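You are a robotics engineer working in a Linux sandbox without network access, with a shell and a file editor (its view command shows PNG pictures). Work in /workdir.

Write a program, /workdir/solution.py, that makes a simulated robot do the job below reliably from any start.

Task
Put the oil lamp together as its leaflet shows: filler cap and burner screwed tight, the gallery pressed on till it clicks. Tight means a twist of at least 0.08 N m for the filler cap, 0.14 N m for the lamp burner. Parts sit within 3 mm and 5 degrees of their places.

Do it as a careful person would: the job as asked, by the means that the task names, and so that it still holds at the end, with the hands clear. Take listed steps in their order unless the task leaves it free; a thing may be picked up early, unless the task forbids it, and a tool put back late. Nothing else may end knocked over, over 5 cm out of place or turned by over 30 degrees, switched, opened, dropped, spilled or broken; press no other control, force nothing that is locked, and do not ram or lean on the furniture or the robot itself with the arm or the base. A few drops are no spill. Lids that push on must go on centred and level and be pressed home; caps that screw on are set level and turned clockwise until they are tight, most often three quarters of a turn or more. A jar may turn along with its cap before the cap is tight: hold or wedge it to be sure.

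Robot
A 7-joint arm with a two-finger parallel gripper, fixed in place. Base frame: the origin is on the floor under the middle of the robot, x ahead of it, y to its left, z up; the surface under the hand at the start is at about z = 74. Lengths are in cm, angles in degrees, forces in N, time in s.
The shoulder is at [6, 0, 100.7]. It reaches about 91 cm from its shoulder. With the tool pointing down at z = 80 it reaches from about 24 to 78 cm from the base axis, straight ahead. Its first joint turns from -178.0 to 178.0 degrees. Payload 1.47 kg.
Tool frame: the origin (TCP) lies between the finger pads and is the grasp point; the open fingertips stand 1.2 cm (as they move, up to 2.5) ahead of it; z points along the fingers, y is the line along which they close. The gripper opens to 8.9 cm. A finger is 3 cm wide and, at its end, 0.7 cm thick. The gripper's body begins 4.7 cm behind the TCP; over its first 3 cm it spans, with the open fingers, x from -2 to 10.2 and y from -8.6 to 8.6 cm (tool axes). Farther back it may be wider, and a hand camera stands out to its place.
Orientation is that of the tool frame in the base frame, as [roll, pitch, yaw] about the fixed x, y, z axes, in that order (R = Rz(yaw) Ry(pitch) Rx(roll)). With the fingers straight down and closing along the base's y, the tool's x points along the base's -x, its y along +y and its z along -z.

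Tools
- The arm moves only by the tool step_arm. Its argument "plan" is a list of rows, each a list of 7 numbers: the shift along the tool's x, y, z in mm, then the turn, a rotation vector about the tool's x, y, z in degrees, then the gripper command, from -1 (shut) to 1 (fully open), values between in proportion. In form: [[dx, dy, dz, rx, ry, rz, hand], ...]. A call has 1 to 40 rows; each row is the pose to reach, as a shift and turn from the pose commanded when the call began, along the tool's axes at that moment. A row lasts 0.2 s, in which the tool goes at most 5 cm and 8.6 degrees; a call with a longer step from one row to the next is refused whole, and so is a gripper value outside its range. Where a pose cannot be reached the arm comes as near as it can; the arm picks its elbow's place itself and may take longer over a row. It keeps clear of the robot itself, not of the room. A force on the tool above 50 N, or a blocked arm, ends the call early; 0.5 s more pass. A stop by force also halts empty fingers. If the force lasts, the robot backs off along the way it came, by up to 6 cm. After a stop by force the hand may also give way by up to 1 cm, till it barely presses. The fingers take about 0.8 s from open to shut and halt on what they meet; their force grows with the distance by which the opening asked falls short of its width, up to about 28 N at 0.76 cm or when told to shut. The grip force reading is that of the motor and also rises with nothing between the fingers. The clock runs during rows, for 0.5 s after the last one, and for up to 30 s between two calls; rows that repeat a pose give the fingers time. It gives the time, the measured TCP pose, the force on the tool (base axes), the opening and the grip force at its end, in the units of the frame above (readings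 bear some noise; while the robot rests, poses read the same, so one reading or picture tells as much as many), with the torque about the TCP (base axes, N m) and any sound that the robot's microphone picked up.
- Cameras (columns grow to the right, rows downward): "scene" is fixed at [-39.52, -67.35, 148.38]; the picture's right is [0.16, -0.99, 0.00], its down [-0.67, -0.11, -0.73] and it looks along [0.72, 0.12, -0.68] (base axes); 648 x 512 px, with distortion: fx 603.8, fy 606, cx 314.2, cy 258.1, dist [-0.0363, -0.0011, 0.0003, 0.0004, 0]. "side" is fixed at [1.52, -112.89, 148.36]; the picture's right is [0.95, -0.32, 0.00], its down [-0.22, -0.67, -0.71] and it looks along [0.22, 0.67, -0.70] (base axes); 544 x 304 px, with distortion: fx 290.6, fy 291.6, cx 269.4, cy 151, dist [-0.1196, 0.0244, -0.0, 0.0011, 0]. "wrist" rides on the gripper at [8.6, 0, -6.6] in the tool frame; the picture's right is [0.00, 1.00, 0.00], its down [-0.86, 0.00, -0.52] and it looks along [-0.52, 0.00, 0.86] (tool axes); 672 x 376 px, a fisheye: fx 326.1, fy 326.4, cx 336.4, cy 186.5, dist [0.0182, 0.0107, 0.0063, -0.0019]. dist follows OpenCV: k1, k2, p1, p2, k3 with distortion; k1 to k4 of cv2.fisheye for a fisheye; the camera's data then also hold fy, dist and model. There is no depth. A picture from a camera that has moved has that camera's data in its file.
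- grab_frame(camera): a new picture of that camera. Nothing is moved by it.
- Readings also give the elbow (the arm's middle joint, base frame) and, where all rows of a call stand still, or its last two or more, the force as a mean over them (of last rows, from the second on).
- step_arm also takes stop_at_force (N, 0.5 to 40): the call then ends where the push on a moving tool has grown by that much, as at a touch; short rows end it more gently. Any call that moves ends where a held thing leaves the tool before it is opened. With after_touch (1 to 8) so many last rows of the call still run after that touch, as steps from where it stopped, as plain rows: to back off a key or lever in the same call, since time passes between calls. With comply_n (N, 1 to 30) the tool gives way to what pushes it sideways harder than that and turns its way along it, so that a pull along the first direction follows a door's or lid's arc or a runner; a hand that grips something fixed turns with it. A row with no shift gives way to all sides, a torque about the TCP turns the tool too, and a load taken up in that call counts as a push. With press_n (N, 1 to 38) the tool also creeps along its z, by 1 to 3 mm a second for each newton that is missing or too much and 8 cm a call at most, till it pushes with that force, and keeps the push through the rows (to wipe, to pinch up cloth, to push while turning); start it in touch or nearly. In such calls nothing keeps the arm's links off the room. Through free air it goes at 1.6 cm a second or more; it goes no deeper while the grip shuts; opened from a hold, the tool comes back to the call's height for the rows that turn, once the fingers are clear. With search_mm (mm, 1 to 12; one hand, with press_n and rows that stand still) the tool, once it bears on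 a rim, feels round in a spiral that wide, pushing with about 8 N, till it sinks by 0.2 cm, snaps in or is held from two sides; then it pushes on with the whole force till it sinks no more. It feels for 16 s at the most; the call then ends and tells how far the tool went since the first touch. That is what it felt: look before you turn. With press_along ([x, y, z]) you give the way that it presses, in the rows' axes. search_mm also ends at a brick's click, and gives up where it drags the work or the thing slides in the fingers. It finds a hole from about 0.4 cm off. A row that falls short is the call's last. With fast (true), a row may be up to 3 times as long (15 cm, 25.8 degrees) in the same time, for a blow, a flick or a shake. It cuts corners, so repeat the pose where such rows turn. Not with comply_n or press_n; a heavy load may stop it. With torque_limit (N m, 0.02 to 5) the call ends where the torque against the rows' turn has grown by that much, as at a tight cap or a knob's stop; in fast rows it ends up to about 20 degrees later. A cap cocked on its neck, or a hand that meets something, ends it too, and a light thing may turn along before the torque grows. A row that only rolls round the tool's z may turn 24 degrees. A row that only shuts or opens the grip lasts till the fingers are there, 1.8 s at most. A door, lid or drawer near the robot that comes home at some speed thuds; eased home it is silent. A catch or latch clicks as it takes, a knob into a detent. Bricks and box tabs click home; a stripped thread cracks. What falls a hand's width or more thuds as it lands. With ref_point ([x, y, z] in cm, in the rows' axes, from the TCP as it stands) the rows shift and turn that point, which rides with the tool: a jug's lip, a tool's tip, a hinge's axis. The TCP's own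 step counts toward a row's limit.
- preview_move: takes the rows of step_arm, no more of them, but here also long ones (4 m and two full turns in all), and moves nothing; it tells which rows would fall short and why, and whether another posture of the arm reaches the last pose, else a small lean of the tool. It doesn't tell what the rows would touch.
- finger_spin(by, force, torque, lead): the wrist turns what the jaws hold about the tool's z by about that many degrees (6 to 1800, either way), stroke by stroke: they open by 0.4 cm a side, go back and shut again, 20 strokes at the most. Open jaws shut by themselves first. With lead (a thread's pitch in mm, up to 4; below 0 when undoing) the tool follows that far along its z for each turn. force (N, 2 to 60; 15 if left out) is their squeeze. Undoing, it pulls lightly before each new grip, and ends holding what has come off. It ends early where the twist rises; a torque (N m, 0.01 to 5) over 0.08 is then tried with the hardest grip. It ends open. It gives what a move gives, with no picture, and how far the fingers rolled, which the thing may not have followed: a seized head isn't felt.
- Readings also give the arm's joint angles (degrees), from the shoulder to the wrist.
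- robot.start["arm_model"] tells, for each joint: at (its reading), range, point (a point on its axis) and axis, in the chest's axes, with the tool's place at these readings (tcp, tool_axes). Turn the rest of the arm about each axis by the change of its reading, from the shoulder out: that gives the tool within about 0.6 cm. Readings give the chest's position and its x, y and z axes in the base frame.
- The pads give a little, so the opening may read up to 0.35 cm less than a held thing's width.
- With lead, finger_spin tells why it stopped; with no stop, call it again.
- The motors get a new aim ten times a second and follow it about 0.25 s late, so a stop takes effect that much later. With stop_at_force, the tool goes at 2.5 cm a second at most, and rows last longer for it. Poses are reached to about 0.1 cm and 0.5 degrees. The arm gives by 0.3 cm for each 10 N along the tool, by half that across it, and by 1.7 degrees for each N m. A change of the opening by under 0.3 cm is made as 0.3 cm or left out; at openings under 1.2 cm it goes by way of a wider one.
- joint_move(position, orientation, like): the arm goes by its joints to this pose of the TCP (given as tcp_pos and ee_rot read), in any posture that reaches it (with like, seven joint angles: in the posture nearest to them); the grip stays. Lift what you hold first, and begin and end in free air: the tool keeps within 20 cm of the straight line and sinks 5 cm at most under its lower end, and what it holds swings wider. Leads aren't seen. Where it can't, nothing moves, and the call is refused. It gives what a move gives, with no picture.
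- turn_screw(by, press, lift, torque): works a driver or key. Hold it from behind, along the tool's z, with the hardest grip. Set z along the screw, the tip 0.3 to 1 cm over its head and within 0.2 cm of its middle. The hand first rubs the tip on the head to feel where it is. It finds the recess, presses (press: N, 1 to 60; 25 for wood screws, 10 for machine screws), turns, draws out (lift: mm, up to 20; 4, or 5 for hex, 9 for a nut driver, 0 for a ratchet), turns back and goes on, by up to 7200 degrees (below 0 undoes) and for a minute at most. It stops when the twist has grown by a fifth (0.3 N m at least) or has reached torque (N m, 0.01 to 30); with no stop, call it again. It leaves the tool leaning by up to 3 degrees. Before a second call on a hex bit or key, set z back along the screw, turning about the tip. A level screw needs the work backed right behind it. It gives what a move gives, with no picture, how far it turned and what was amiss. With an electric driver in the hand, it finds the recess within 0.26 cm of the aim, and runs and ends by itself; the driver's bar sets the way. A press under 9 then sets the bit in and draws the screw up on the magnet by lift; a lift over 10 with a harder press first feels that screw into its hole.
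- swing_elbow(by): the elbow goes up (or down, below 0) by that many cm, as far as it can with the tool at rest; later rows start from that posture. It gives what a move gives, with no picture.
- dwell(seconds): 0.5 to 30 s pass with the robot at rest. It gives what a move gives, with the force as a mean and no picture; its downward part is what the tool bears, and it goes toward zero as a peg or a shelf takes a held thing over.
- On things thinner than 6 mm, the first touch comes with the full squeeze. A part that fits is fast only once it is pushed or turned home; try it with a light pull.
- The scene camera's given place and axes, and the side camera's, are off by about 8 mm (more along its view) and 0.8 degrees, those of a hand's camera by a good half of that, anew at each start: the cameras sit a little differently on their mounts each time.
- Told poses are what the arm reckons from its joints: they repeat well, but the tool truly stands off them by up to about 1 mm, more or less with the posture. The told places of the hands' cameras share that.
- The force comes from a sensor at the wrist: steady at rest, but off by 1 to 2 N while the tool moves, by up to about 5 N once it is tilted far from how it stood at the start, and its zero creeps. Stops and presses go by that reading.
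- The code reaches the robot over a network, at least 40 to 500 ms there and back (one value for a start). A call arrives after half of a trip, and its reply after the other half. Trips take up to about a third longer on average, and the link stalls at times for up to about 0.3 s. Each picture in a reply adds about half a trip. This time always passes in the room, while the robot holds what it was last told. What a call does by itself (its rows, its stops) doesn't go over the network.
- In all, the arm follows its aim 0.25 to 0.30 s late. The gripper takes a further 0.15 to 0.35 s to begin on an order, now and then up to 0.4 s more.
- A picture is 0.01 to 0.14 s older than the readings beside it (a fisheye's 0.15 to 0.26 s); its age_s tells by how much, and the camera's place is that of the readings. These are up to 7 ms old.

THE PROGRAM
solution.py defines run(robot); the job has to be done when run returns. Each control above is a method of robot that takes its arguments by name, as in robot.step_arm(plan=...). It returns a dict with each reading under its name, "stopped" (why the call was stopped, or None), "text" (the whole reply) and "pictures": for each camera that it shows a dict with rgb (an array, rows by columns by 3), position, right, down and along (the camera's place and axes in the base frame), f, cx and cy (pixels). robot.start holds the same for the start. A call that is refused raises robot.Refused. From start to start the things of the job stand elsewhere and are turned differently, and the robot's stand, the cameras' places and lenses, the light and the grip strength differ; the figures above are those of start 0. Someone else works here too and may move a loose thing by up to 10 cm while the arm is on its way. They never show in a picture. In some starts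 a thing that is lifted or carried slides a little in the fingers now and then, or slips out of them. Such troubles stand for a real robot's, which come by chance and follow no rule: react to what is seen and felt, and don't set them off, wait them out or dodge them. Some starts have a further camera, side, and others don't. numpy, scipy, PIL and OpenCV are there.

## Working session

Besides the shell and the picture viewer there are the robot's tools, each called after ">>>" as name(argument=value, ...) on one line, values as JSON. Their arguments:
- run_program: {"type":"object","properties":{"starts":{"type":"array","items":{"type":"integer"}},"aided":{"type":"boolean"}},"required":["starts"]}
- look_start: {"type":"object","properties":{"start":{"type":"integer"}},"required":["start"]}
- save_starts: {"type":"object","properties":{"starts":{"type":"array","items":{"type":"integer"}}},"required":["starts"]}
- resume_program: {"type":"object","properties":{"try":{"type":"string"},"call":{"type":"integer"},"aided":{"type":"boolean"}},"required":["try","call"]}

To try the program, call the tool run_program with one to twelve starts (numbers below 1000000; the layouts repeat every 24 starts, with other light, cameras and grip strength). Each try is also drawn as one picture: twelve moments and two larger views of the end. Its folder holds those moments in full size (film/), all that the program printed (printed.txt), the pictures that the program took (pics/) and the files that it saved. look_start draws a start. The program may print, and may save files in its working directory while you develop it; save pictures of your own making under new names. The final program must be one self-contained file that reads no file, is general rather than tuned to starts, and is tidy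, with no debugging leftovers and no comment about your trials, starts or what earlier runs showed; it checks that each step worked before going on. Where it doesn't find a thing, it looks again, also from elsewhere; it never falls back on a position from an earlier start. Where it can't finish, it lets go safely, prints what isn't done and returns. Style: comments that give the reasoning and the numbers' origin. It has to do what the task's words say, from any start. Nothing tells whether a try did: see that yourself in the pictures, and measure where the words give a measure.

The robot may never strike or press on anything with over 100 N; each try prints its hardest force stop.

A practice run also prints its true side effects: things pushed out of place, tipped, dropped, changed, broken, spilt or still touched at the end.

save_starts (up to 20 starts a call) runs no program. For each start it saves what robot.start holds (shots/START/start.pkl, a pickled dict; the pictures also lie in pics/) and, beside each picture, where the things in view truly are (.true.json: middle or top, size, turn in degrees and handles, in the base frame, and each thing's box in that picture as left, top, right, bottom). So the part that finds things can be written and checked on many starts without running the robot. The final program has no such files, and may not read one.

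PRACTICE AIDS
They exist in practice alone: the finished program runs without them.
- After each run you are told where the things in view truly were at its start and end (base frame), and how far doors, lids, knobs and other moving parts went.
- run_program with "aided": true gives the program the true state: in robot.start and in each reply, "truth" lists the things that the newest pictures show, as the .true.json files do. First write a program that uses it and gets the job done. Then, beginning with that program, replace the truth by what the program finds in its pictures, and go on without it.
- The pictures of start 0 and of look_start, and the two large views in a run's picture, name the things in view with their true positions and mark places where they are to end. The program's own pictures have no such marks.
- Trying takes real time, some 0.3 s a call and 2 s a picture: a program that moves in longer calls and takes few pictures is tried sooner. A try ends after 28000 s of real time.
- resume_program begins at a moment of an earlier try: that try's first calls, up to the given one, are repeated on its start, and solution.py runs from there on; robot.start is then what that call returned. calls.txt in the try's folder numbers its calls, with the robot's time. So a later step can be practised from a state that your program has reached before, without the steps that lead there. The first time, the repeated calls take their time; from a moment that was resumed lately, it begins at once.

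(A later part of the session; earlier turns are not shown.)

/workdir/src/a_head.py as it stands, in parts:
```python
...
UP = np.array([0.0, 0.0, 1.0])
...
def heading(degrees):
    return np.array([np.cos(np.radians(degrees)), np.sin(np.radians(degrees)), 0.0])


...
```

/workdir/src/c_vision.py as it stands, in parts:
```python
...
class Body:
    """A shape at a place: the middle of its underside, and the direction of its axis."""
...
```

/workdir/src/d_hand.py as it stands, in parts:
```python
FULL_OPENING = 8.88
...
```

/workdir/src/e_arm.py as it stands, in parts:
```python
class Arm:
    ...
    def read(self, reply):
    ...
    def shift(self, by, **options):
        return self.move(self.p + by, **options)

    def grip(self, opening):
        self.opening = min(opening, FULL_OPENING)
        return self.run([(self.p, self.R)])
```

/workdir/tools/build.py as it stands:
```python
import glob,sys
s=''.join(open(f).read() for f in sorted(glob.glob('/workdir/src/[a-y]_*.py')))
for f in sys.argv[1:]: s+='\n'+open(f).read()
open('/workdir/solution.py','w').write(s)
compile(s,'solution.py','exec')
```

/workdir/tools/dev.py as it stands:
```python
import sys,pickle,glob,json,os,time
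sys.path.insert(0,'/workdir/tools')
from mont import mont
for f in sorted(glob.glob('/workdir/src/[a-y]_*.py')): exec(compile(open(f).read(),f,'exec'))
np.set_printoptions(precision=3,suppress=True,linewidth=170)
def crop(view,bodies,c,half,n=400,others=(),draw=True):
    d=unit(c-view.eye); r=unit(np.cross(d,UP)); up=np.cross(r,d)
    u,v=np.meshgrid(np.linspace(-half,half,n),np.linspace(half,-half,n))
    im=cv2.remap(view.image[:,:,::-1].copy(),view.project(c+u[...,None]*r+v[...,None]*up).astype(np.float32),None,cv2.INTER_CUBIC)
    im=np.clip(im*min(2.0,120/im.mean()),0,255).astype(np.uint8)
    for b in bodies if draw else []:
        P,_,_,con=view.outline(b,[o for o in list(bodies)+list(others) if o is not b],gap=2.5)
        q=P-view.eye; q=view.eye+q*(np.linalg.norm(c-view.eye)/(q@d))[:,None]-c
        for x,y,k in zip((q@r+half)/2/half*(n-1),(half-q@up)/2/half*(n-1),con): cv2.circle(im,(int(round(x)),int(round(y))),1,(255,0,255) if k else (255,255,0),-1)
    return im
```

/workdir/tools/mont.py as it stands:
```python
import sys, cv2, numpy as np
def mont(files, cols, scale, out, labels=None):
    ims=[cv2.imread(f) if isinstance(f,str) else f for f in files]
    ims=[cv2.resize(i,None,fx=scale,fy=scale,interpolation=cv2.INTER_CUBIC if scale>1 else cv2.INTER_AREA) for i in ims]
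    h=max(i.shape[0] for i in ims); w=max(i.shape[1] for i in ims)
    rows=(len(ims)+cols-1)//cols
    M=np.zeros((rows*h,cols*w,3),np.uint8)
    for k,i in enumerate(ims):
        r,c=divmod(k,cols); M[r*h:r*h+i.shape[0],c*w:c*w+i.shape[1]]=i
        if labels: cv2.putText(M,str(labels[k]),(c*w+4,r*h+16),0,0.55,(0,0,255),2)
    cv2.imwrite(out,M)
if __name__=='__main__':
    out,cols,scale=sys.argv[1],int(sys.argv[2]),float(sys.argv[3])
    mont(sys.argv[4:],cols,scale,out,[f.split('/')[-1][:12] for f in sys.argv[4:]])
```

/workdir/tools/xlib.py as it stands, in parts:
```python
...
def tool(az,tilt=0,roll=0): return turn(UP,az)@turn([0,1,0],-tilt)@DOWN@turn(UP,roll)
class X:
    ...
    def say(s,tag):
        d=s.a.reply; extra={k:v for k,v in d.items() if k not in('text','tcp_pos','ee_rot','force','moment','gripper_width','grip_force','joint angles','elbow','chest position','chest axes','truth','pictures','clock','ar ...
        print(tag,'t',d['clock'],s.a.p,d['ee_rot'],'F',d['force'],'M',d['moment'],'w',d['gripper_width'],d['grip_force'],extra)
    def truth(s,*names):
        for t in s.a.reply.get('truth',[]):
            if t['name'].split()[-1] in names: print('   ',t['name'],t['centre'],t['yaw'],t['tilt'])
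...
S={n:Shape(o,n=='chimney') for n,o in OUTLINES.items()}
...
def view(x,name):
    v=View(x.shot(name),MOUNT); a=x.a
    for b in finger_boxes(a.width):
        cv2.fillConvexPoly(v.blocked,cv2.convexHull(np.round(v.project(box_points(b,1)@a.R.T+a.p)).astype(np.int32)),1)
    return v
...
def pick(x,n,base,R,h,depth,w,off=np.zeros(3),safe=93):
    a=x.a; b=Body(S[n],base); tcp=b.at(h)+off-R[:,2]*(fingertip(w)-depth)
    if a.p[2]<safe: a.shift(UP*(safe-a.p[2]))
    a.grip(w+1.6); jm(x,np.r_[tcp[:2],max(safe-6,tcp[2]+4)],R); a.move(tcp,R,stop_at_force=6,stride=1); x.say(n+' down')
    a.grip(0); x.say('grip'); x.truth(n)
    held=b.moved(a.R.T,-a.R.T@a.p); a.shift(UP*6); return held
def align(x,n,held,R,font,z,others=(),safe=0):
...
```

>>> resume_program(try="011_start1", call=63, aided=true)

```text
start 1: the program ran to its end; ended at 225 s after 27 calls; force stops 0; side effects: none; picture: runs/012_start1/film.png
truly, at the start (base frame, cm): lamp font middle [65.9, -4.7, 80.8], turned -162.0 degrees; tube wick middle [73.4, 13.8, 77.0], turned 68.0 degrees; shade ring middle [71.1, 29.6, 75.9], turned 86.0 degrees; flame spreader middle [51.7, 22.6, 76.7], turned 163.0 degrees; lamp chimney middle [51.3, -37.4, 82.2], turned 69.0 degrees; lamp shade middle [71.3, -25.5, 79.5], turned -20.0 degrees; dust cover middle [67.2, -42.6, 76.4], turned 97.0 degrees; filler cap middle [57.5, 26.0, 75.9], turned 156.0 degrees; lamp burner middle [51.8, 33.6, 77.3], turned 118.0 degrees; chimney gallery middle [64.7, 14.2, 76.5], turned -81.0 degrees; burner board middle [62.6, 23.2, 75.3], turned -95.0 degrees
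truly, at the end (base frame, cm): lamp font middle [65.8, -4.7, 80.8], turned -162.0 degrees; tube wick middle [65.7, -4.7, 85.8], turned 50.0 degrees; shade ring middle [71.1, 29.6, 75.9], turned 86.0 degrees; flame spreader middle [51.7, 22.6, 76.7], turned 163.0 degrees; lamp chimney middle [51.3, -37.4, 82.2], turned 69.0 degrees; lamp shade middle [71.3, -25.5, 79.5], turned -20.0 degrees; dust cover middle [67.2, -42.6, 76.4], turned 97.0 degrees; filler cap middle [61.3, -6.2, 83.1], turned -113.0 degrees; lamp burner middle [65.8, -4.7, 85.0], turned 152.0 degrees; chimney gallery middle [64.7, 14.2, 76.5], turned -81.0 degrees; shade board middle [63.7, -32.2, 74.5], turned -93.0 degrees; burner board middle [62.6, 23.2, 75.3], turned -95.0 degrees; treat puzzle leaflet middle [91.9, 20.0, 87.3], turned -90.0 degrees; oil lamp leaflet middle [91.5, -31.5, 87.3], turned -89.0 degrees
 q7 81.6 real 5.4 t 189.6 [65.79 -4.76 87.47] [-179.8, 0.2, -90.3] F [1.6, -0.6, 3.0] M [-0.01, 0.03, 0.02] w 2.92 28.1 {}
    lamp font [65.8, -4.7, 80.8] -162.0 0
    lamp burner [65.8, -4.7, 85.3] -99.0 0
roll -180 q7 -87.4 real 1.5 t 193.4 [65.81 -4.71 87.27] [179.9, 0.1, 90.2] F [-0.3, -0.1, -0.5] M [0.01, -0.04, 0.01] w 3.84 0.0 {}
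    lamp font [65.8, -4.7, 80.8] -162.0 0
    lamp burner [65.8, -4.7, 85.3] -100.0 0
regrip t 194.8 [65.79 -4.73 87.26] [-180.0, 0.1, 90.0] F [-1.1, 0.1, -0.3] M [-0.02, -0.03, 0.01] w 2.92 27.1 {'mean force': [-0.66, 0.15, -0.26]}
roll 180 q7 81.0 real 4.9 t 197.5 [65.77 -4.65 87.19] [-180.0, 0.1, -90.1] F [3.3, 0.4, 2.5] M [-0.03, 0.06, 0.03] w 2.92 27.7 {}
    lamp font [65.8, -4.7, 80.8] -162.0 0
    lamp burner [65.8, -4.7, 85.2] 80.0 0
roll -180 q7 -88.1 real 1.6 t 201.8 [65.66 -4.7  87.06] [-180.0, -0.2, 90.2] F [-0.2, 0.2, -0.9] M [-0.01, -0.04, 0.01] w 3.84 0.0 {}
    lamp font [65.8, -4.7, 80.8] -162.0 0
    lamp burner [65.8, -4.7, 85.2] 80.0 0
regrip t 203.5 [65.79 -4.71 87.  ] [179.9, -0.2, 89.9] F [2.6, -0.3, 0.0] M [0.02, -0.12, 0.01] w 2.92 28.1 {'mean force': [1.55, -0.13, -0.31]}
roll 180 q7 80.3 real 4.6 t 206.1 [65.79 -4.69 86.88] [-180.0, 0.1, -90.0] F [1.9, -0.9, 1.3] M [-0.03, -0.06, -0.02] w 2.92 27.6 {}
    lamp font [65.8, -4.7, 80.8] -162.0 0
    lamp burner [65.8, -4.7, 85.1] -100.0 0
roll -180 q7 -87.9 real 1.7 t 210.0 [65.75 -4.65 86.78] [-179.8, 0.0, 90.0] F [0.0, 0.3, -0.3] M [-0.03, 0.0, 0.0] w 3.84 0.1 {}
    lamp font [65.8, -4.7, 80.8] -162.0 0
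    lamp burner [65.8, -4.7, 85.1] -98.0 0
regrip t 211.6 [65.79 -4.69 86.79] [-179.9, 0.0, 89.7] F [0.6, -0.2, -0.3] M [0.03, -0.11, 0.0] w 2.92 27.4 {'mean force': [0.22, -0.05, -0.32]}
roll 20 q7 -69.4 real 4.1 t 214.5 [65.8  -4.69 86.78] [-179.9, 0.0, 69.9] F [-0.3, 0.0, -0.1] M [0.0, -0.08, 0.02] w 2.92 27.6 {}
    lamp font [65.8, -4.7, 80.8] -162.0 0
    lamp burner [65.8, -4.7, 85.1] -117.0 0
open t 216.0 [65.75 -4.67 86.76] [-179.9, 0.0, 69.9] F [-0.3, 0.2, -0.2] M [-0.02, -0.05, 0.0] w 3.77 0.0 {'mean force': [0.07, -0.1, -0.33]}
regrip t 217.5 [65.8  -4.68 86.77] [-180.0, 0.0, 69.9] F [1.7, -0.4, -0.4] M [-0.03, -0.08, 0.0] w 2.92 28.1 {'mean force': [0.62, -0.29, -0.27]}
spin t 225.0 [65.84 -4.73 86.72] [-179.8, 0.2, -20.3] F [-0.3, -0.3, -0.2] M [0.05, -0.05, 0.0] w 4.49 0.1 {'mean force': [-0.51, -0.24, -0.27], 'fingers rolled': 90.0, 'strokes': 2}
    lamp font [65.8, -4.7, 80.8] -162.0 0
    lamp burner [65.8, -4.7, 85.0] 152.0 0
```

```bash
cd /workdir && tail -1 runs/012_start1/calls.txt
cat > tools/x1.py <<'E'
def run(robot):
    x=X(robot); a=x.a; a.opening=4.5
    a.read(robot.finger_spin(by=900,force=15,torque=0.2,lead=2)); x.say('spin'); x.truth('burner','font')
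    font=Body(S['font'],[65.85,-4.72,74])
    a.shift(UP*6)
    d=heading(200)
    held=pick(x,'ring',[71.08,29.64,75],tool(200-90+180,0,0),1.6,0.5,0.25,off=d*6.77)
    view(x,'ringheld')
    f,b=align(x,'ring',held,tool(270,0,0),font,14.4,safe=96)
    a.shift(-UP*5,stride=0.3,stop_at_force=3); x.say('touch'); x.truth('ring','font'); view(x,'ring2')
    a.grip(1.8); x.truth('ring'); a.shift(UP*5); view(x,'ring3'); x.truth('ring')
    held=pick(x,'gallery',[64.69,14.26,75],tool(13,0,90),2.1,0.8,5.1)
    f,b=align(x,'gallery',held,tool(0,0,-90),font,14.4,safe=96)
    a.shift(-UP*5,stride=0.3,stop_at_force=4); x.say('touch'); x.truth('gallery','font'); view(x,'gallery2')
    for F in (8,15,22,30,38):
        a.run([(a.p,a.R)]*6,press_n=F); x.say(f'press{F}'); x.truth('gallery','ring')
    view(x,'gallery3')
E
python3 tools/build.py tools/xlib.py tools/x1.py
```

```text
90 225.0 s finger_spin
```

>>> resume_program(try="012_start1", call=90, aided=true)

```text
start 1: the program ran to its end; ended at 319 s after 40 calls; force stops 0; side effects: lamp ring is still touched; lamp gallery is still touched; picture: runs/013_start1/film.png
truly, at the start (base frame, cm): lamp font middle [65.9, -4.7, 80.8], turned -162.0 degrees; tube wick middle [73.4, 13.8, 77.0], turned 68.0 degrees; shade ring middle [71.1, 29.6, 75.9], turned 86.0 degrees; flame spreader middle [51.7, 22.6, 76.7], turned 163.0 degrees; lamp chimney middle [51.3, -37.4, 82.2], turned 69.0 degrees; lamp shade middle [71.3, -25.5, 79.5], turned -20.0 degrees; dust cover middle [67.2, -42.6, 76.4], turned 97.0 degrees; filler cap middle [57.5, 26.0, 75.9], turned 156.0 degrees; lamp burner middle [51.8, 33.6, 77.3], turned 118.0 degrees; chimney gallery middle [64.7, 14.2, 76.5], turned -81.0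 degrees; burner board middle [62.6, 23.2, 75.3], turned -95.0 degrees
truly, at the end (base frame, cm): lamp font middle [65.6, -4.7, 80.8], turned 152.0 degrees; tube wick middle [65.5, -4.7, 85.8], turned 5.0 degrees; shade ring middle [65.6, -4.7, 85.1], turned 67.0 degrees; flame spreader middle [51.7, 22.6, 76.7], turned 163.0 degrees; lamp chimney middle [51.3, -37.4, 82.2], turned 69.0 degrees; lamp shade middle [71.3, -25.5, 79.5], turned -20.0 degrees; dust cover middle [67.2, -42.6, 76.4], turned 97.0 degrees; filler cap middle [61.4, -2.4, 83.1], turned -160.0 degrees; lamp burner middle [65.6, -4.7, 85.0], turned 42.0 degrees; chimney gallery middle [65.6, -4.7, 86.2], turned 79.0 degrees; shade board middle [63.7, -32.2, 74.5], turned -93.0 degrees; burner board middle [62.6, 23.2, 75.3], turned -95.0 degrees; treat puzzle leaflet middle [91.9, 20.0, 87.3], turned -90.0 degrees; oil lamp leaflet middle [91.5, -31.5, 87.3], turned -89.0 degrees
rip t 292.0 [64.64 14.3  78.53] [-179.8, 0.3, -77.1] F [-0.1, 0.1, 0.2] M [-0.02, -0.03, 0.0] w 5.07 27.4 {'mean force': [-0.14, -0.01, -0.08]}
    chimney gallery [64.6, 14.2, 76.5] -81.0 0
jm [0.239] [ 14.   1.   0. 118.   0.  62.  91.] [ 14.9   0.6  -1.  117.5   0.3  61.6  90.9] [ 0.008 -0.004 -0.02 ] 2.3
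jm [0.28] [ -5.  26.  -0.  85.  -0.  68. -95.] [ -5.7  26.7   1.5  85.   -0.7  68.5 -93.9] [0.023 0.009 0.   ] 7.1
  inhand shift [-0.031  0.111 -0.086] axis [-0.012  0.004  1.   ] font [65.651 -4.727 73.998] err [-0.323  0.005]
    lamp font [65.6, -4.6, 80.8] 152.0 0
    chimney gallery [65.9, -4.7, 89.9] 83.0 0
  inhand shift [-0.072  0.104 -0.037] axis [-0.007  0.007  1.   ] font [65.685 -4.728 73.997] err [0.038 0.095]
    lamp font [65.6, -4.6, 80.8] 152.0 0
    chimney gallery [65.6, -4.7, 89.9] 83.0 0
touch t 307.2 [65.61 -4.77 88.2 ] [-180.0, 0.0, 90.2] F [-0.9, 0.1, 0.3] M [0.02, -0.1, 0.0] w 5.03 27.2 {'stopped': "stopped in row 15: the force on the tool changed by as much as was asked; the commanded pose now lies on the row's line, as far along as the tool got", 'stopped in row 15': "the force on the tool changed by as much as was asked; the commanded pose now lies on the row's line, as far along as the tool got"}
    lamp font [65.6, -4.6, 80.8] 152.0 0
    chimney gallery [65.6, -4.7, 86.2] 83.0 0
press8 t 309.8 [65.63 -4.76 88.18] [179.9, 0.0, 90.3] F [-3.6, 1.2, 7.1] M [0.01, 0.04, 0.01] w 5.03 27.5 {'mean force': [-3.56, 0.66, 6.36]}
    shade ring [65.6, -4.7, 85.1] 68.0 0
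    chimney gallery [65.6, -4.7, 86.2] 83.0 0
press15 t 311.8 [65.63 -4.77 88.15] [179.8, -0.1, 90.3] F [-7.3, 1.5, 14.0] M [0.02, 0.13, 0.03] w 5.03 27.0 {'mean force': [-7.0, 1.19, 13.02]}
    shade ring [65.6, -4.7, 85.1] 67.0 0
    chimney gallery [65.6, -4.7, 86.2] 83.0 0
press22 t 313.9 [65.63 -4.81 87.27] [179.7, 0.0, 90.3] F [-10.0, 0.7, 15.3] M [0.03, 0.06, 0.06] w 4.96 25.8 {'mean force': [-9.79, 0.69, 15.74]}
    shade ring [65.6, -4.7, 85.1] 67.0 0
    chimney gallery [65.6, -4.7, 86.2] 79.0 0
press30 t 315.9 [65.63 -4.84 86.69] [178.7, -0.1, 90.3] F [-17.6, 0.4, 28.8] M [0.15, -0.16, 0.05] w 5.0 25.6 {'mean force': [-15.05, 0.45, 24.26]}
    shade ring [65.6, -4.7, 85.1] 67.0 2
    chimney gallery [65.6, -4.7, 86.2] 79.0 0
press38 t 318.0 [65.64 -4.84 86.64] [178.4, -0.1, 90.3] F [-24.3, 0.8, 38.4] M [0.2, -0.13, 0.05] w 5.0 26.1 {'mean force': [-22.77, 0.72, 36.17]}
    shade ring [65.6, -4.7, 85.1] 67.0 2
    chimney gallery [65.6, -4.7, 86.2] 79.0 0
```

```bash
cd /workdir && head -24 runs/013_start1/printed.txt | cut -c1-260; cat runs/013_start1/calls.txt | sed -n '89,200p' | tr '\n' ';' ; python3 - <<'E'
exec(open('/workdir/tools/dev.py').read())
ns=['ringheld','ring1','ring3','gallery1','gallery2','gallery3']
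mont([pickle.load(open(f'runs/013_start1/{n}.pkl','rb'))['pic']['rgb'][:,:,::-1] for n in ns],3,0.9,'v/a.png',ns)
E
```

```text
spin t 250.6 [65.67 -4.68 86.69] [179.8, 0.3, -13.5] F [-0.3, 0.0, -0.4] M [0.0, -0.06, 0.0] w 4.45 0.1 {'stopped': 'the twist at the wrist rose to the torque asked for', 'mean force': [-0.43, -0.29, -0.33], 'fingers rolled': 170.0, 'strokes': 4}
    lamp font [65.6, -4.6, 80.8] 152.0 0
    lamp burner [65.6, -4.6, 85.0] 42.0 0
jm [0.285] [25. 40. -0. 76. -0. 64. 95.] [25.3 40.5 -0.5 75.1  0.1 64.5 94.8] [ 0.052 -0.025  0.04 ] 1.7
ring down t 261.9 [64.68 27.37 78.5 ] [-179.8, 0.2, -69.9] F [-0.4, -0.2, -0.3] M [0.03, -0.07, 0.0] w 1.84 0.0 {}
grip t 263.4 [64.68 27.37 78.52] [-179.8, 0.2, -69.8] F [-0.4, -0.2, -0.4] M [0.04, -0.07, 0.0] w 0.48 26.7 {'mean force': [-0.3, -0.19, -0.25]}
    shade ring [70.9, 29.7, 75.9] 88.0 0
jm [0.289] [ 25.   7.   0. 109.   0.  63.  95.] [ 26.3   7.3  -0.9 109.2   0.3  63.4  95.2] [-0.024 -0.012  0.05 ] 2.3
jm [0.183] [ -5.  13.   0. 105.  -0.  62.  85.] [ -4.5  13.   -0.8 104.4   0.3  62.6  84.5] [ 0.018 -0.162  0.057] 2.1
  inhand shift [-0.138  0.039  0.181] axis [ 0.012 -0.009  1.   ] font [65.616 -4.61  73.995] err [-0.186 -0.238]
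    lamp font [65.6, -4.6, 80.8] 152.0 0
    shade ring [65.7, -4.4, 89.1] 67.0 1
  inhand shift [-0.154  0.048  0.202] axis [ 0.016 -0.01   1.   ] font [65.612 -4.601 73.995] err [0.039 0.046]
    lamp font [65.6, -4.6, 80.8] 152.0 0
    shade ring [65.5, -4.7, 89.2] 67.0 1
touch t 276.9 [58.9  -4.74 87.62] [-179.9, 0.1, -89.8] F [-0.6, -0.1, -0.4] M [0.03, -0.02, 0.01] w 0.48 26.6 {'stopped': "stopped in row 17: the force on the tool changed by as much as was asked; the commanded pose now lies on the row's line, as far along as 
    lamp font [65.6, -4.6, 80.8] 152.0 0
    shade ring [65.6, -4.7, 85.1] 67.0 1
    shade ring [65.6, -4.7, 85.1] 68.0 0
    shade ring [65.6, -4.7, 85.1] 68.0 0
jm [0.237] [14. 31. -0. 91. -0. 58. 91.] [14.2 31.2 -0.6 90.4  0.  58.6 90.8] [0.06 0.02 0.07] 1.0
gallery down t 289.9 [64.62 14.31 78.48] [-179.8, 0.3, -77.1] F [0.0, -0.1, -0.3] M [0.02, -0.01, 0.01] w 6.73 0.0 {}
grip t 292.0 [64.64 14.3  78.53] [-179.8, 0.3, -77.1] F [-0.1, 0.1, 0.2] M [-0.02, -0.03, 0.0] w 5.07 27.4 {'mean force': [-0.14, -0.01, -0.08]}
    chimney gallery [64.6, 14.2, 76.5] -81.0 0
89 217.5 s step_arm;90 225.0 s finger_spin;91 250.6 s finger_spin;92 252.0 s step_arm;93 253.3 s step_arm;94 254.7 s step_arm;95 257.4 s joint_move;96 261.9 s step_arm;97 263.4 s step_arm;98 264.8 s step_arm;99 265.1 s grab_frame;100 267.2 s joint_move;101 269.0 s joint_move;102 270.2 s step_arm;103 270.5 s grab_frame;104 272.0 s step_arm;105 272.3 s grab_frame;106 276.9 s step_arm;107 277.2 s grab_frame;108 278.6 s step_arm;109 280.1 s step_arm;110 280.4 s grab_frame;111 281.8 s step_arm;112 283.9 s step_arm;113 285.4 s joint_move;114 289.9 s step_arm;115 292.0 s step_arm;116 293.4 s step_arm;117 295.1 s joint_move;118 299.8 s joint_move;119 301.1 s step_arm;120 301.4 s grab_frame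;121 302.9 s step_arm;122 303.2 s grab_frame;123 307.2 s step_arm;124 307.6 s grab_frame;125 309.8 s step_arm;126 311.8 s step_arm;127 313.9 s step_arm;128 315.9 s step_arm;129 318.0 s step_arm;130 318.3 s grab_frame;
```

View /workdir/v/a.png

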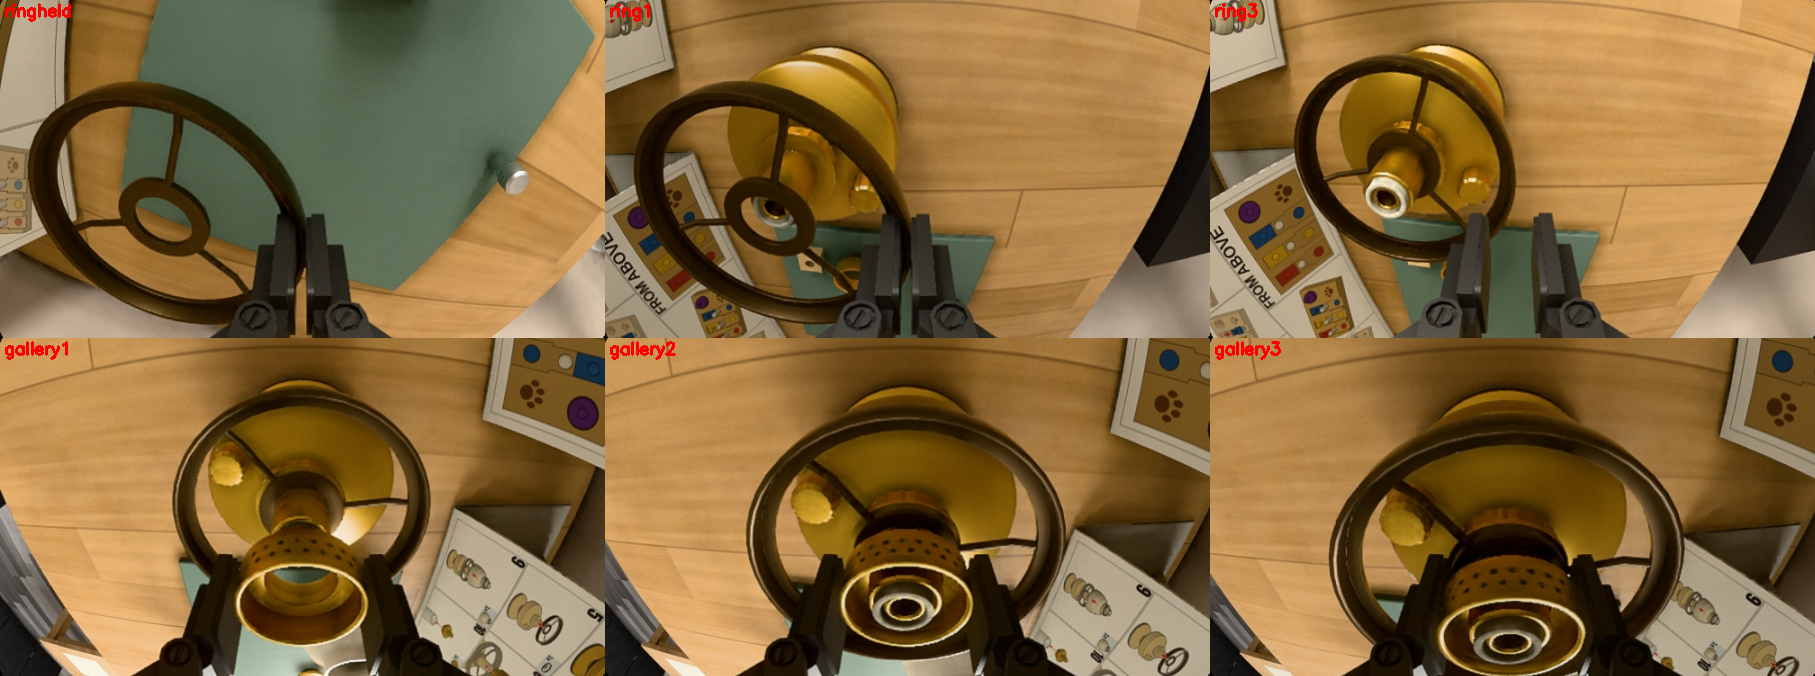

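```bash
cd /workdir && cat > tools/x1.py <<'E'
def roll(x,deg,step=20,hold=0,**kw):
    a=x.a; n=int(np.ceil(abs(deg)/step)); hand=2*a.opening/FULL_OPENING-1; t=time.time()
    a.read(x.r.step_arm(plan=[[0,0,0,0,0,deg*min(k+1,n)/n,hand] for k in range(n+hold)],**kw)); d=a.reply
    T={t['name']:t for t in d['truth']}
    print('roll',deg,kw,'t',d['clock'],a.p,'yaw',d['ee_rot'][2],'F',d['force'],'Mz',d['moment'][2],'burner',T['lamp burner']['yaw'],T['lamp burner']['centre'][2],'font',T['lamp font']['yaw'],(d['stopped'] or '')[:60],d.get('sound',''),round(time.time()-t,1))
def run(robot):
    x=X(robot); a=x.a; a.opening=4.5
    a.shift(UP*0.7); a.grip(0)
    roll(x,120,3,torque_limit=0.06)
    for k in range(3): roll(x,4,2)
    roll(x,-3,2)
    roll(x,0.1,2,5,press_n=10,comply_n=2)
    for k in range(5): roll(x,4,2,press_n=10,comply_n=2)
    for k in range(8): roll(x,-2,1,press_n=10,comply_n=2)
E
python3 tools/build.py tools/xlib.py tools/x1.py
```

```text
(no output)
```

>>> resume_program(try="012_start1", call=90, aided=true)

```text
start 1: the program ran to its end; ended at 257 s after 21 calls; force stops 0; side effects: lamp burner is still touched; picture: runs/014_start1/film.png
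truly, at the start (base frame, cm): lamp font middle [65.9, -4.7, 80.8], turned -162.0 degrees; tube wick middle [73.4, 13.8, 77.0], turned 68.0 degrees; shade ring middle [71.1, 29.6, 75.9], turned 86.0 degrees; flame spreader middle [51.7, 22.6, 76.7], turned 163.0 degrees; lamp chimney middle [51.3, -37.4, 82.2], turned 69.0 degrees; lamp shade middle [71.3, -25.5, 79.5], turned -20.0 degrees; dust cover middle [67.2, -42.6, 76.4], turned 97.0 degrees; filler cap middle [57.5, 26.0, 75.9], turned 156.0 degrees; lamp burner middle [51.8, 33.6, 77.3], turned 118.0 degrees; chimney gallery middle [64.7, 14.2, 76.5], turned -81.0 degrees; burner board middle [62.6, 23.2, 75.3], turned -95.0 degrees
truly, at the end (base frame, cm): lamp font middle [65.8, -4.7, 80.8], turned -162.0 degrees; tube wick middle [65.7, -4.7, 85.8], turned 50.0 degrees; shade ring middle [71.1, 29.6, 75.9], turned 86.0 degrees; flame spreader middle [51.7, 22.6, 76.7], turned 163.0 degrees; lamp chimney middle [51.3, -37.4, 82.2], turned 69.0 degrees; lamp shade middle [71.3, -25.5, 79.5], turned -20.0 degrees; dust cover middle [67.2, -42.6, 76.4], turned 97.0 degrees; filler cap middle [61.3, -6.2, 83.1], turned -113.0 degrees; lamp burner middle [65.8, -4.7, 85.0], turned 87.0 degrees; chimney gallery middle [64.7, 14.2, 76.5], turned -81.0 degrees; shade board middle [63.7, -32.2, 74.5], turned -93.0 degrees; burner board middle [62.6, 23.2, 75.3], turned -95.0 degrees; treat puzzle leaflet middle [91.9, 20.0, 87.3], turned -90.0 degrees; oil lamp leaflet middle [91.5, -31.5, 87.3], turned -89.0 degrees
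.0 85.0 font -162.0 stopped in row 16: the torque grew by the amount asked; the   8.6
roll 4 {} t 234.7 [65.76 -4.68 87.35] yaw -70.5 F [-0.6, -0.3, -0.4] Mz 0.11 burner 102.0 85.0 font -162.0   2.9
roll 4 {} t 236.1 [65.76 -4.68 87.34] yaw -74.4 F [-0.5, -0.3, -0.7] Mz 0.14 burner 98.0 85.0 font -162.0   2.1
roll 4 {} t 237.3 [65.76 -4.68 87.34] yaw -78.3 F [-0.3, -0.3, -0.4] Mz 0.18 burner 94.0 85.0 font -162.0   2.1
roll -3 {} t 238.6 [65.77 -4.72 87.34] yaw -75.9 F [0.0, -0.2, 0.2] Mz -0.16 burner 95.0 85.0 font -162.0   2.2
roll 0.1 {'press_n': 10, 'comply_n': 2} t 240.7 [65.77 -4.72 87.34] yaw -75.8 F [-1.1, -0.4, 8.9] Mz 0.01 burner 95.0 85.0 font -162.0   4.0
roll 4 {'press_n': 10, 'comply_n': 2} t 242.1 [65.77 -4.72 87.34] yaw -78.9 F [-2.4, -0.7, 9.9] Mz 0.21 burner 91.0 85.0 font -162.0   2.7
roll 4 {'press_n': 10, 'comply_n': 2} t 243.3 [65.78 -4.72 87.33] yaw -83.1 F [-1.3, -0.6, 9.8] Mz 0.24 burner 87.0 85.0 font -162.0   2.4
roll 4 {'press_n': 10, 'comply_n': 2} t 244.6 [65.78 -4.72 87.33] yaw -87.3 F [-2.2, -0.4, 9.5] Mz 0.25 burner 83.0 85.0 font -162.0   2.5
roll 4 {'press_n': 10, 'comply_n': 2} t 245.8 [65.78 -4.7  87.32] yaw -90.8 F [-3.0, -1.1, 11.3] Mz 0.37 burner 81.0 85.0 font -162.0   2.3
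roll 4 {'press_n': 10, 'comply_n': 2} t 247.1 [65.78 -4.68 87.26] yaw -94.8 F [-1.1, -0.8, 9.3] Mz 0.29 burner 81.0 85.0 font -162.0   2.6
roll -2 {'press_n': 10, 'comply_n': 2} t 248.4 [65.78 -4.68 87.25] yaw -93.9 F [-1.2, -0.6, 9.7] Mz -0.12 burner 81.0 85.0 font -162.0   2.3
roll -2 {'press_n': 10, 'comply_n': 2} t 249.6 [65.79 -4.67 87.21] yaw -91.8 F [-1.2, 0.0, 9.7] Mz -0.09 burner 81.0 85.0 font -162.0   2.1
roll -2 {'press_n': 10, 'comply_n': 2} t 250.9 [65.8  -4.64 87.15] yaw -89.8 F [-1.6, -0.4, 10.4] Mz -0.17 burner 81.0 85.0 font -162.0   2.5
roll -2 {'press_n': 10, 'comply_n': 2} t 252.1 [65.78 -4.64 87.12] yaw -87.8 F [-1.0, 0.2, 9.6] Mz -0.22 burner 81.0 85.0 font -162.0   2.6
roll -2 {'press_n': 10, 'comply_n': 2} t 253.4 [65.78 -4.65 87.11] yaw -86.0 F [-1.5, -0.1, 9.4] Mz -0.25 burner 82.0 85.0 font -162.0   2.6
roll -2 {'press_n': 10, 'comply_n': 2} t 254.7 [65.79 -4.64 87.1 ] yaw -84.2 F [-2.0, -0.8, 9.9] Mz -0.25 burner 83.0 85.0 font -162.0   2.6
roll -2 {'press_n': 10, 'comply_n': 2} t 256.0 [65.78 -4.66 87.12] yaw -81.9 F [-1.8, -0.5, 10.3] Mz -0.26 burner 85.0 85.0 font -162.0   2.5
roll -2 {'press_n': 10, 'comply_n': 2} t 257.2 [65.78 -4.66 87.12] yaw -80.0 F [-2.3, -0.1, 9.9] Mz -0.25 burner 87.0 85.0 font -162.0   2.4
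```

```bash
cd /workdir && head -8 runs/014_start1/printed.txt; cat > tools/x1.py <<'E'
def run(robot):
    x=X(robot); a=x.a; a.opening=0
    a.grip(6.5); a.shift(UP*1.5); a.grip(4.2); x.say('closed'); x.truth('gallery')
    a.shift(-UP*1.5,stride=0.2,stop_at_force=4); x.say('touch'); view(x,'tips')
    for F in (10,16,22,28,34,38):
        a.run([(a.p,a.R)]*5,press_n=F,comply_n=2); x.say(f'press{F}'); x.truth('gallery','font')
    a.shift(UP*4); view(x,'gallery3'); x.truth('gallery','ring')
E
python3 tools/build.py tools/xlib.py tools/x1.py
```

```text
roll 120 {'torque_limit': 0.06} t 233.4 [65.76 -4.68 87.35] yaw -66.9 F [-1.2, 0.1, -0.7] Mz -0.06 burner 105.0 85.0 font -162.0 stopped in row 16: the torque grew by the amount asked; the   8.6
roll 4 {} t 234.7 [65.76 -4.68 87.35] yaw -70.5 F [-0.6, -0.3, -0.4] Mz 0.11 burner 102.0 85.0 font -162.0   2.9
roll 4 {} t 236.1 [65.76 -4.68 87.34] yaw -74.4 F [-0.5, -0.3, -0.7] Mz 0.14 burner 98.0 85.0 font -162.0   2.1
roll 4 {} t 237.3 [65.76 -4.68 87.34] yaw -78.3 F [-0.3, -0.3, -0.4] Mz 0.18 burner 94.0 85.0 font -162.0   2.1
roll -3 {} t 238.6 [65.77 -4.72 87.34] yaw -75.9 F [0.0, -0.2, 0.2] Mz -0.16 burner 95.0 85.0 font -162.0   2.2
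roll 0.1 {'press_n': 10, 'comply_n': 2} t 240.7 [65.77 -4.72 87.34] yaw -75.8 F [-1.1, -0.4, 8.9] Mz 0.01 burner 95.0 85.0 font -162.0   4.0
roll 4 {'press_n': 10, 'comply_n': 2} t 242.1 [65.77 -4.72 87.34] yaw -78.9 F [-2.4, -0.7, 9.9] Mz 0.21 burner 91.0 85.0 font -162.0   2.7
roll 4 {'press_n': 10, 'comply_n': 2} t 243.3 [65.78 -4.72 87.33] yaw -83.1 F [-1.3, -0.6, 9.8] Mz 0.24 burner 87.0 85.0 font -162.0   2.4
```

>>> resume_program(try="013_start1", call=123, aided=true)

```text
start 1: the program ran to its end; ended at 330 s after 13 calls; force stops 0; side effects: lamp gallery is still touched; picture: runs/015_start1/film.png
truly, at the start (base frame, cm): lamp font middle [65.9, -4.7, 80.8], turned -162.0 degrees; tube wick middle [73.4, 13.8, 77.0], turned 68.0 degrees; shade ring middle [71.1, 29.6, 75.9], turned 86.0 degrees; flame spreader middle [51.7, 22.6, 76.7], turned 163.0 degrees; lamp chimney middle [51.3, -37.4, 82.2], turned 69.0 degrees; lamp shade middle [71.3, -25.5, 79.5], turned -20.0 degrees; dust cover middle [67.2, -42.6, 76.4], turned 97.0 degrees; filler cap middle [57.5, 26.0, 75.9], turned 156.0 degrees; lamp burner middle [51.8, 33.6, 77.3], turned 118.0 degrees; chimney gallery middle [64.7, 14.2, 76.5], turned -81.0 degrees; burner board middle [62.6, 23.2, 75.3], turned -95.0 degrees
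truly, at the end (base frame, cm): lamp font middle [65.6, -4.6, 80.8], turned 152.0 degrees; tube wick middle [65.5, -4.6, 85.8], turned 5.0 degrees; shade ring middle [65.6, -4.7, 85.1], turned 68.0 degrees; flame spreader middle [51.7, 22.6, 76.7], turned 163.0 degrees; lamp chimney middle [51.3, -37.4, 82.2], turned 69.0 degrees; lamp shade middle [71.3, -25.5, 79.5], turned -20.0 degrees; dust cover middle [67.2, -42.6, 76.4], turned 97.0 degrees; filler cap middle [61.4, -2.4, 83.1], turned -160.0 degrees; lamp burner middle [65.6, -4.6, 85.0], turned 42.0 degrees; chimney gallery middle [65.6, -4.6, 86.1], turned 87.0 degrees; shade board middle [63.7, -32.2, 74.5], turned -93.0 degrees; burner board middle [62.6, 23.2, 75.3], turned -95.0 degrees; treat puzzle leaflet middle [91.9, 20.0, 87.3], turned -90.0 degrees; oil lamp leaflet middle [91.5, -31.5, 87.3], turned -89.0 degrees
closed t 311.6 [65.57 -4.78 90.06] [179.9, 0.0, 90.2] F [-2.2, 0.1, 4.4] M [0.0, 0.02, 0.0] w 4.25 0.5 {'mean force': [-1.72, 0.08, 2.11]}
    chimney gallery [65.6, -4.7, 86.2] 87.0 0
touch t 313.1 [65.61 -4.79 90.15] [179.9, 0.0, 90.2] F [0.1, -0.2, 0.6] M [0.03, -0.03, 0.0] w 3.64 0.1 {'stopped': "stopped in row 3: the force on the tool changed by as much as was asked; the commanded pose now lies on the row's line, as far along as the tool got", 'stopped in row 3': "the force on the tool changed by as much as was asked; the commanded pose now lies on the row's line, as far along as the tool got"}
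press10 t 315.4 [65.66 -4.82 90.04] [179.6, 0.0, 90.2] F [-2.5, 0.4, 10.5] M [0.04, 0.08, 0.0] w 4.25 0.8 {'mean force': [-1.98, 0.28, 8.0]}
    lamp font [65.6, -4.6, 80.8] 152.0 0
    chimney gallery [65.6, -4.7, 86.2] 87.0 0
press16 t 317.8 [65.69 -4.83 89.79] [-179.9, -0.3, 90.2] F [0.3, 0.6, 11.7] M [0.04, -0.1, 0.0] w 5.13 3.1 {'mean force': [-2.38, 0.06, 14.09]}
    lamp font [65.6, -4.6, 80.8] 152.0 0
    chimney gallery [65.6, -4.7, 86.2] 87.0 0
press22 t 320.1 [65.71 -4.82 89.97] [-179.8, 0.0, 90.2] F [-3.1, 0.6, 23.7] M [-0.06, 0.07, 0.03] w 3.91 5.6 {'mean force': [-2.71, 0.3, 19.71], 'heard': 'snap'}
    lamp font [65.6, -4.6, 80.8] 152.0 0
    chimney gallery [65.6, -4.7, 86.1] 87.0 0
press28 t 322.6 [65.81 -4.8  89.96] [-179.8, 0.1, 90.2] F [-0.2, 0.1, 1.6] M [0.02, -0.01, 0.0] w 4.22 0.0 {'stopped': 'stopped in row 5: the held thing left the tool; the commanded pose is now the measured one', 'mean force': [-2.51, 0.26, 26.61], 'stopped in row 5': 'the held thing left the tool; the commanded pose is now the measured one'}
    lamp font [65.6, -4.6, 80.8] 152.0 0
    chimney gallery [65.6, -4.6, 86.1] 87.0 0
press34 t 325.2 [66.29 -4.79 89.92] [179.7, 0.0, 90.2] F [-0.7, 1.1, 28.1] M [-0.11, -0.41, 0.0] w 3.6 10.1 {'mean force': [-5.29, 0.38, 24.38]}
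    lamp font [65.6, -4.6, 80.8] 152.0 0
    chimney gallery [65.6, -4.7, 86.1] 87.0 0
press38 t 327.6 [65.74 -4.76 88.17] [-178.3, 0.0, 90.1] F [-9.7, 1.2, 28.8] M [0.0, 0.68, -0.02] w 6.87 17.8 {'mean force': [-5.95, 0.81, 30.99]}
    lamp font [65.6, -4.6, 80.8] 152.0 0
    chimney gallery [65.6, -4.6, 86.1] 87.0 0
    shade ring [65.6, -4.7, 85.1] 68.0 0
    chimney gallery [65.6, -4.6, 86.1] 87.0 0
```

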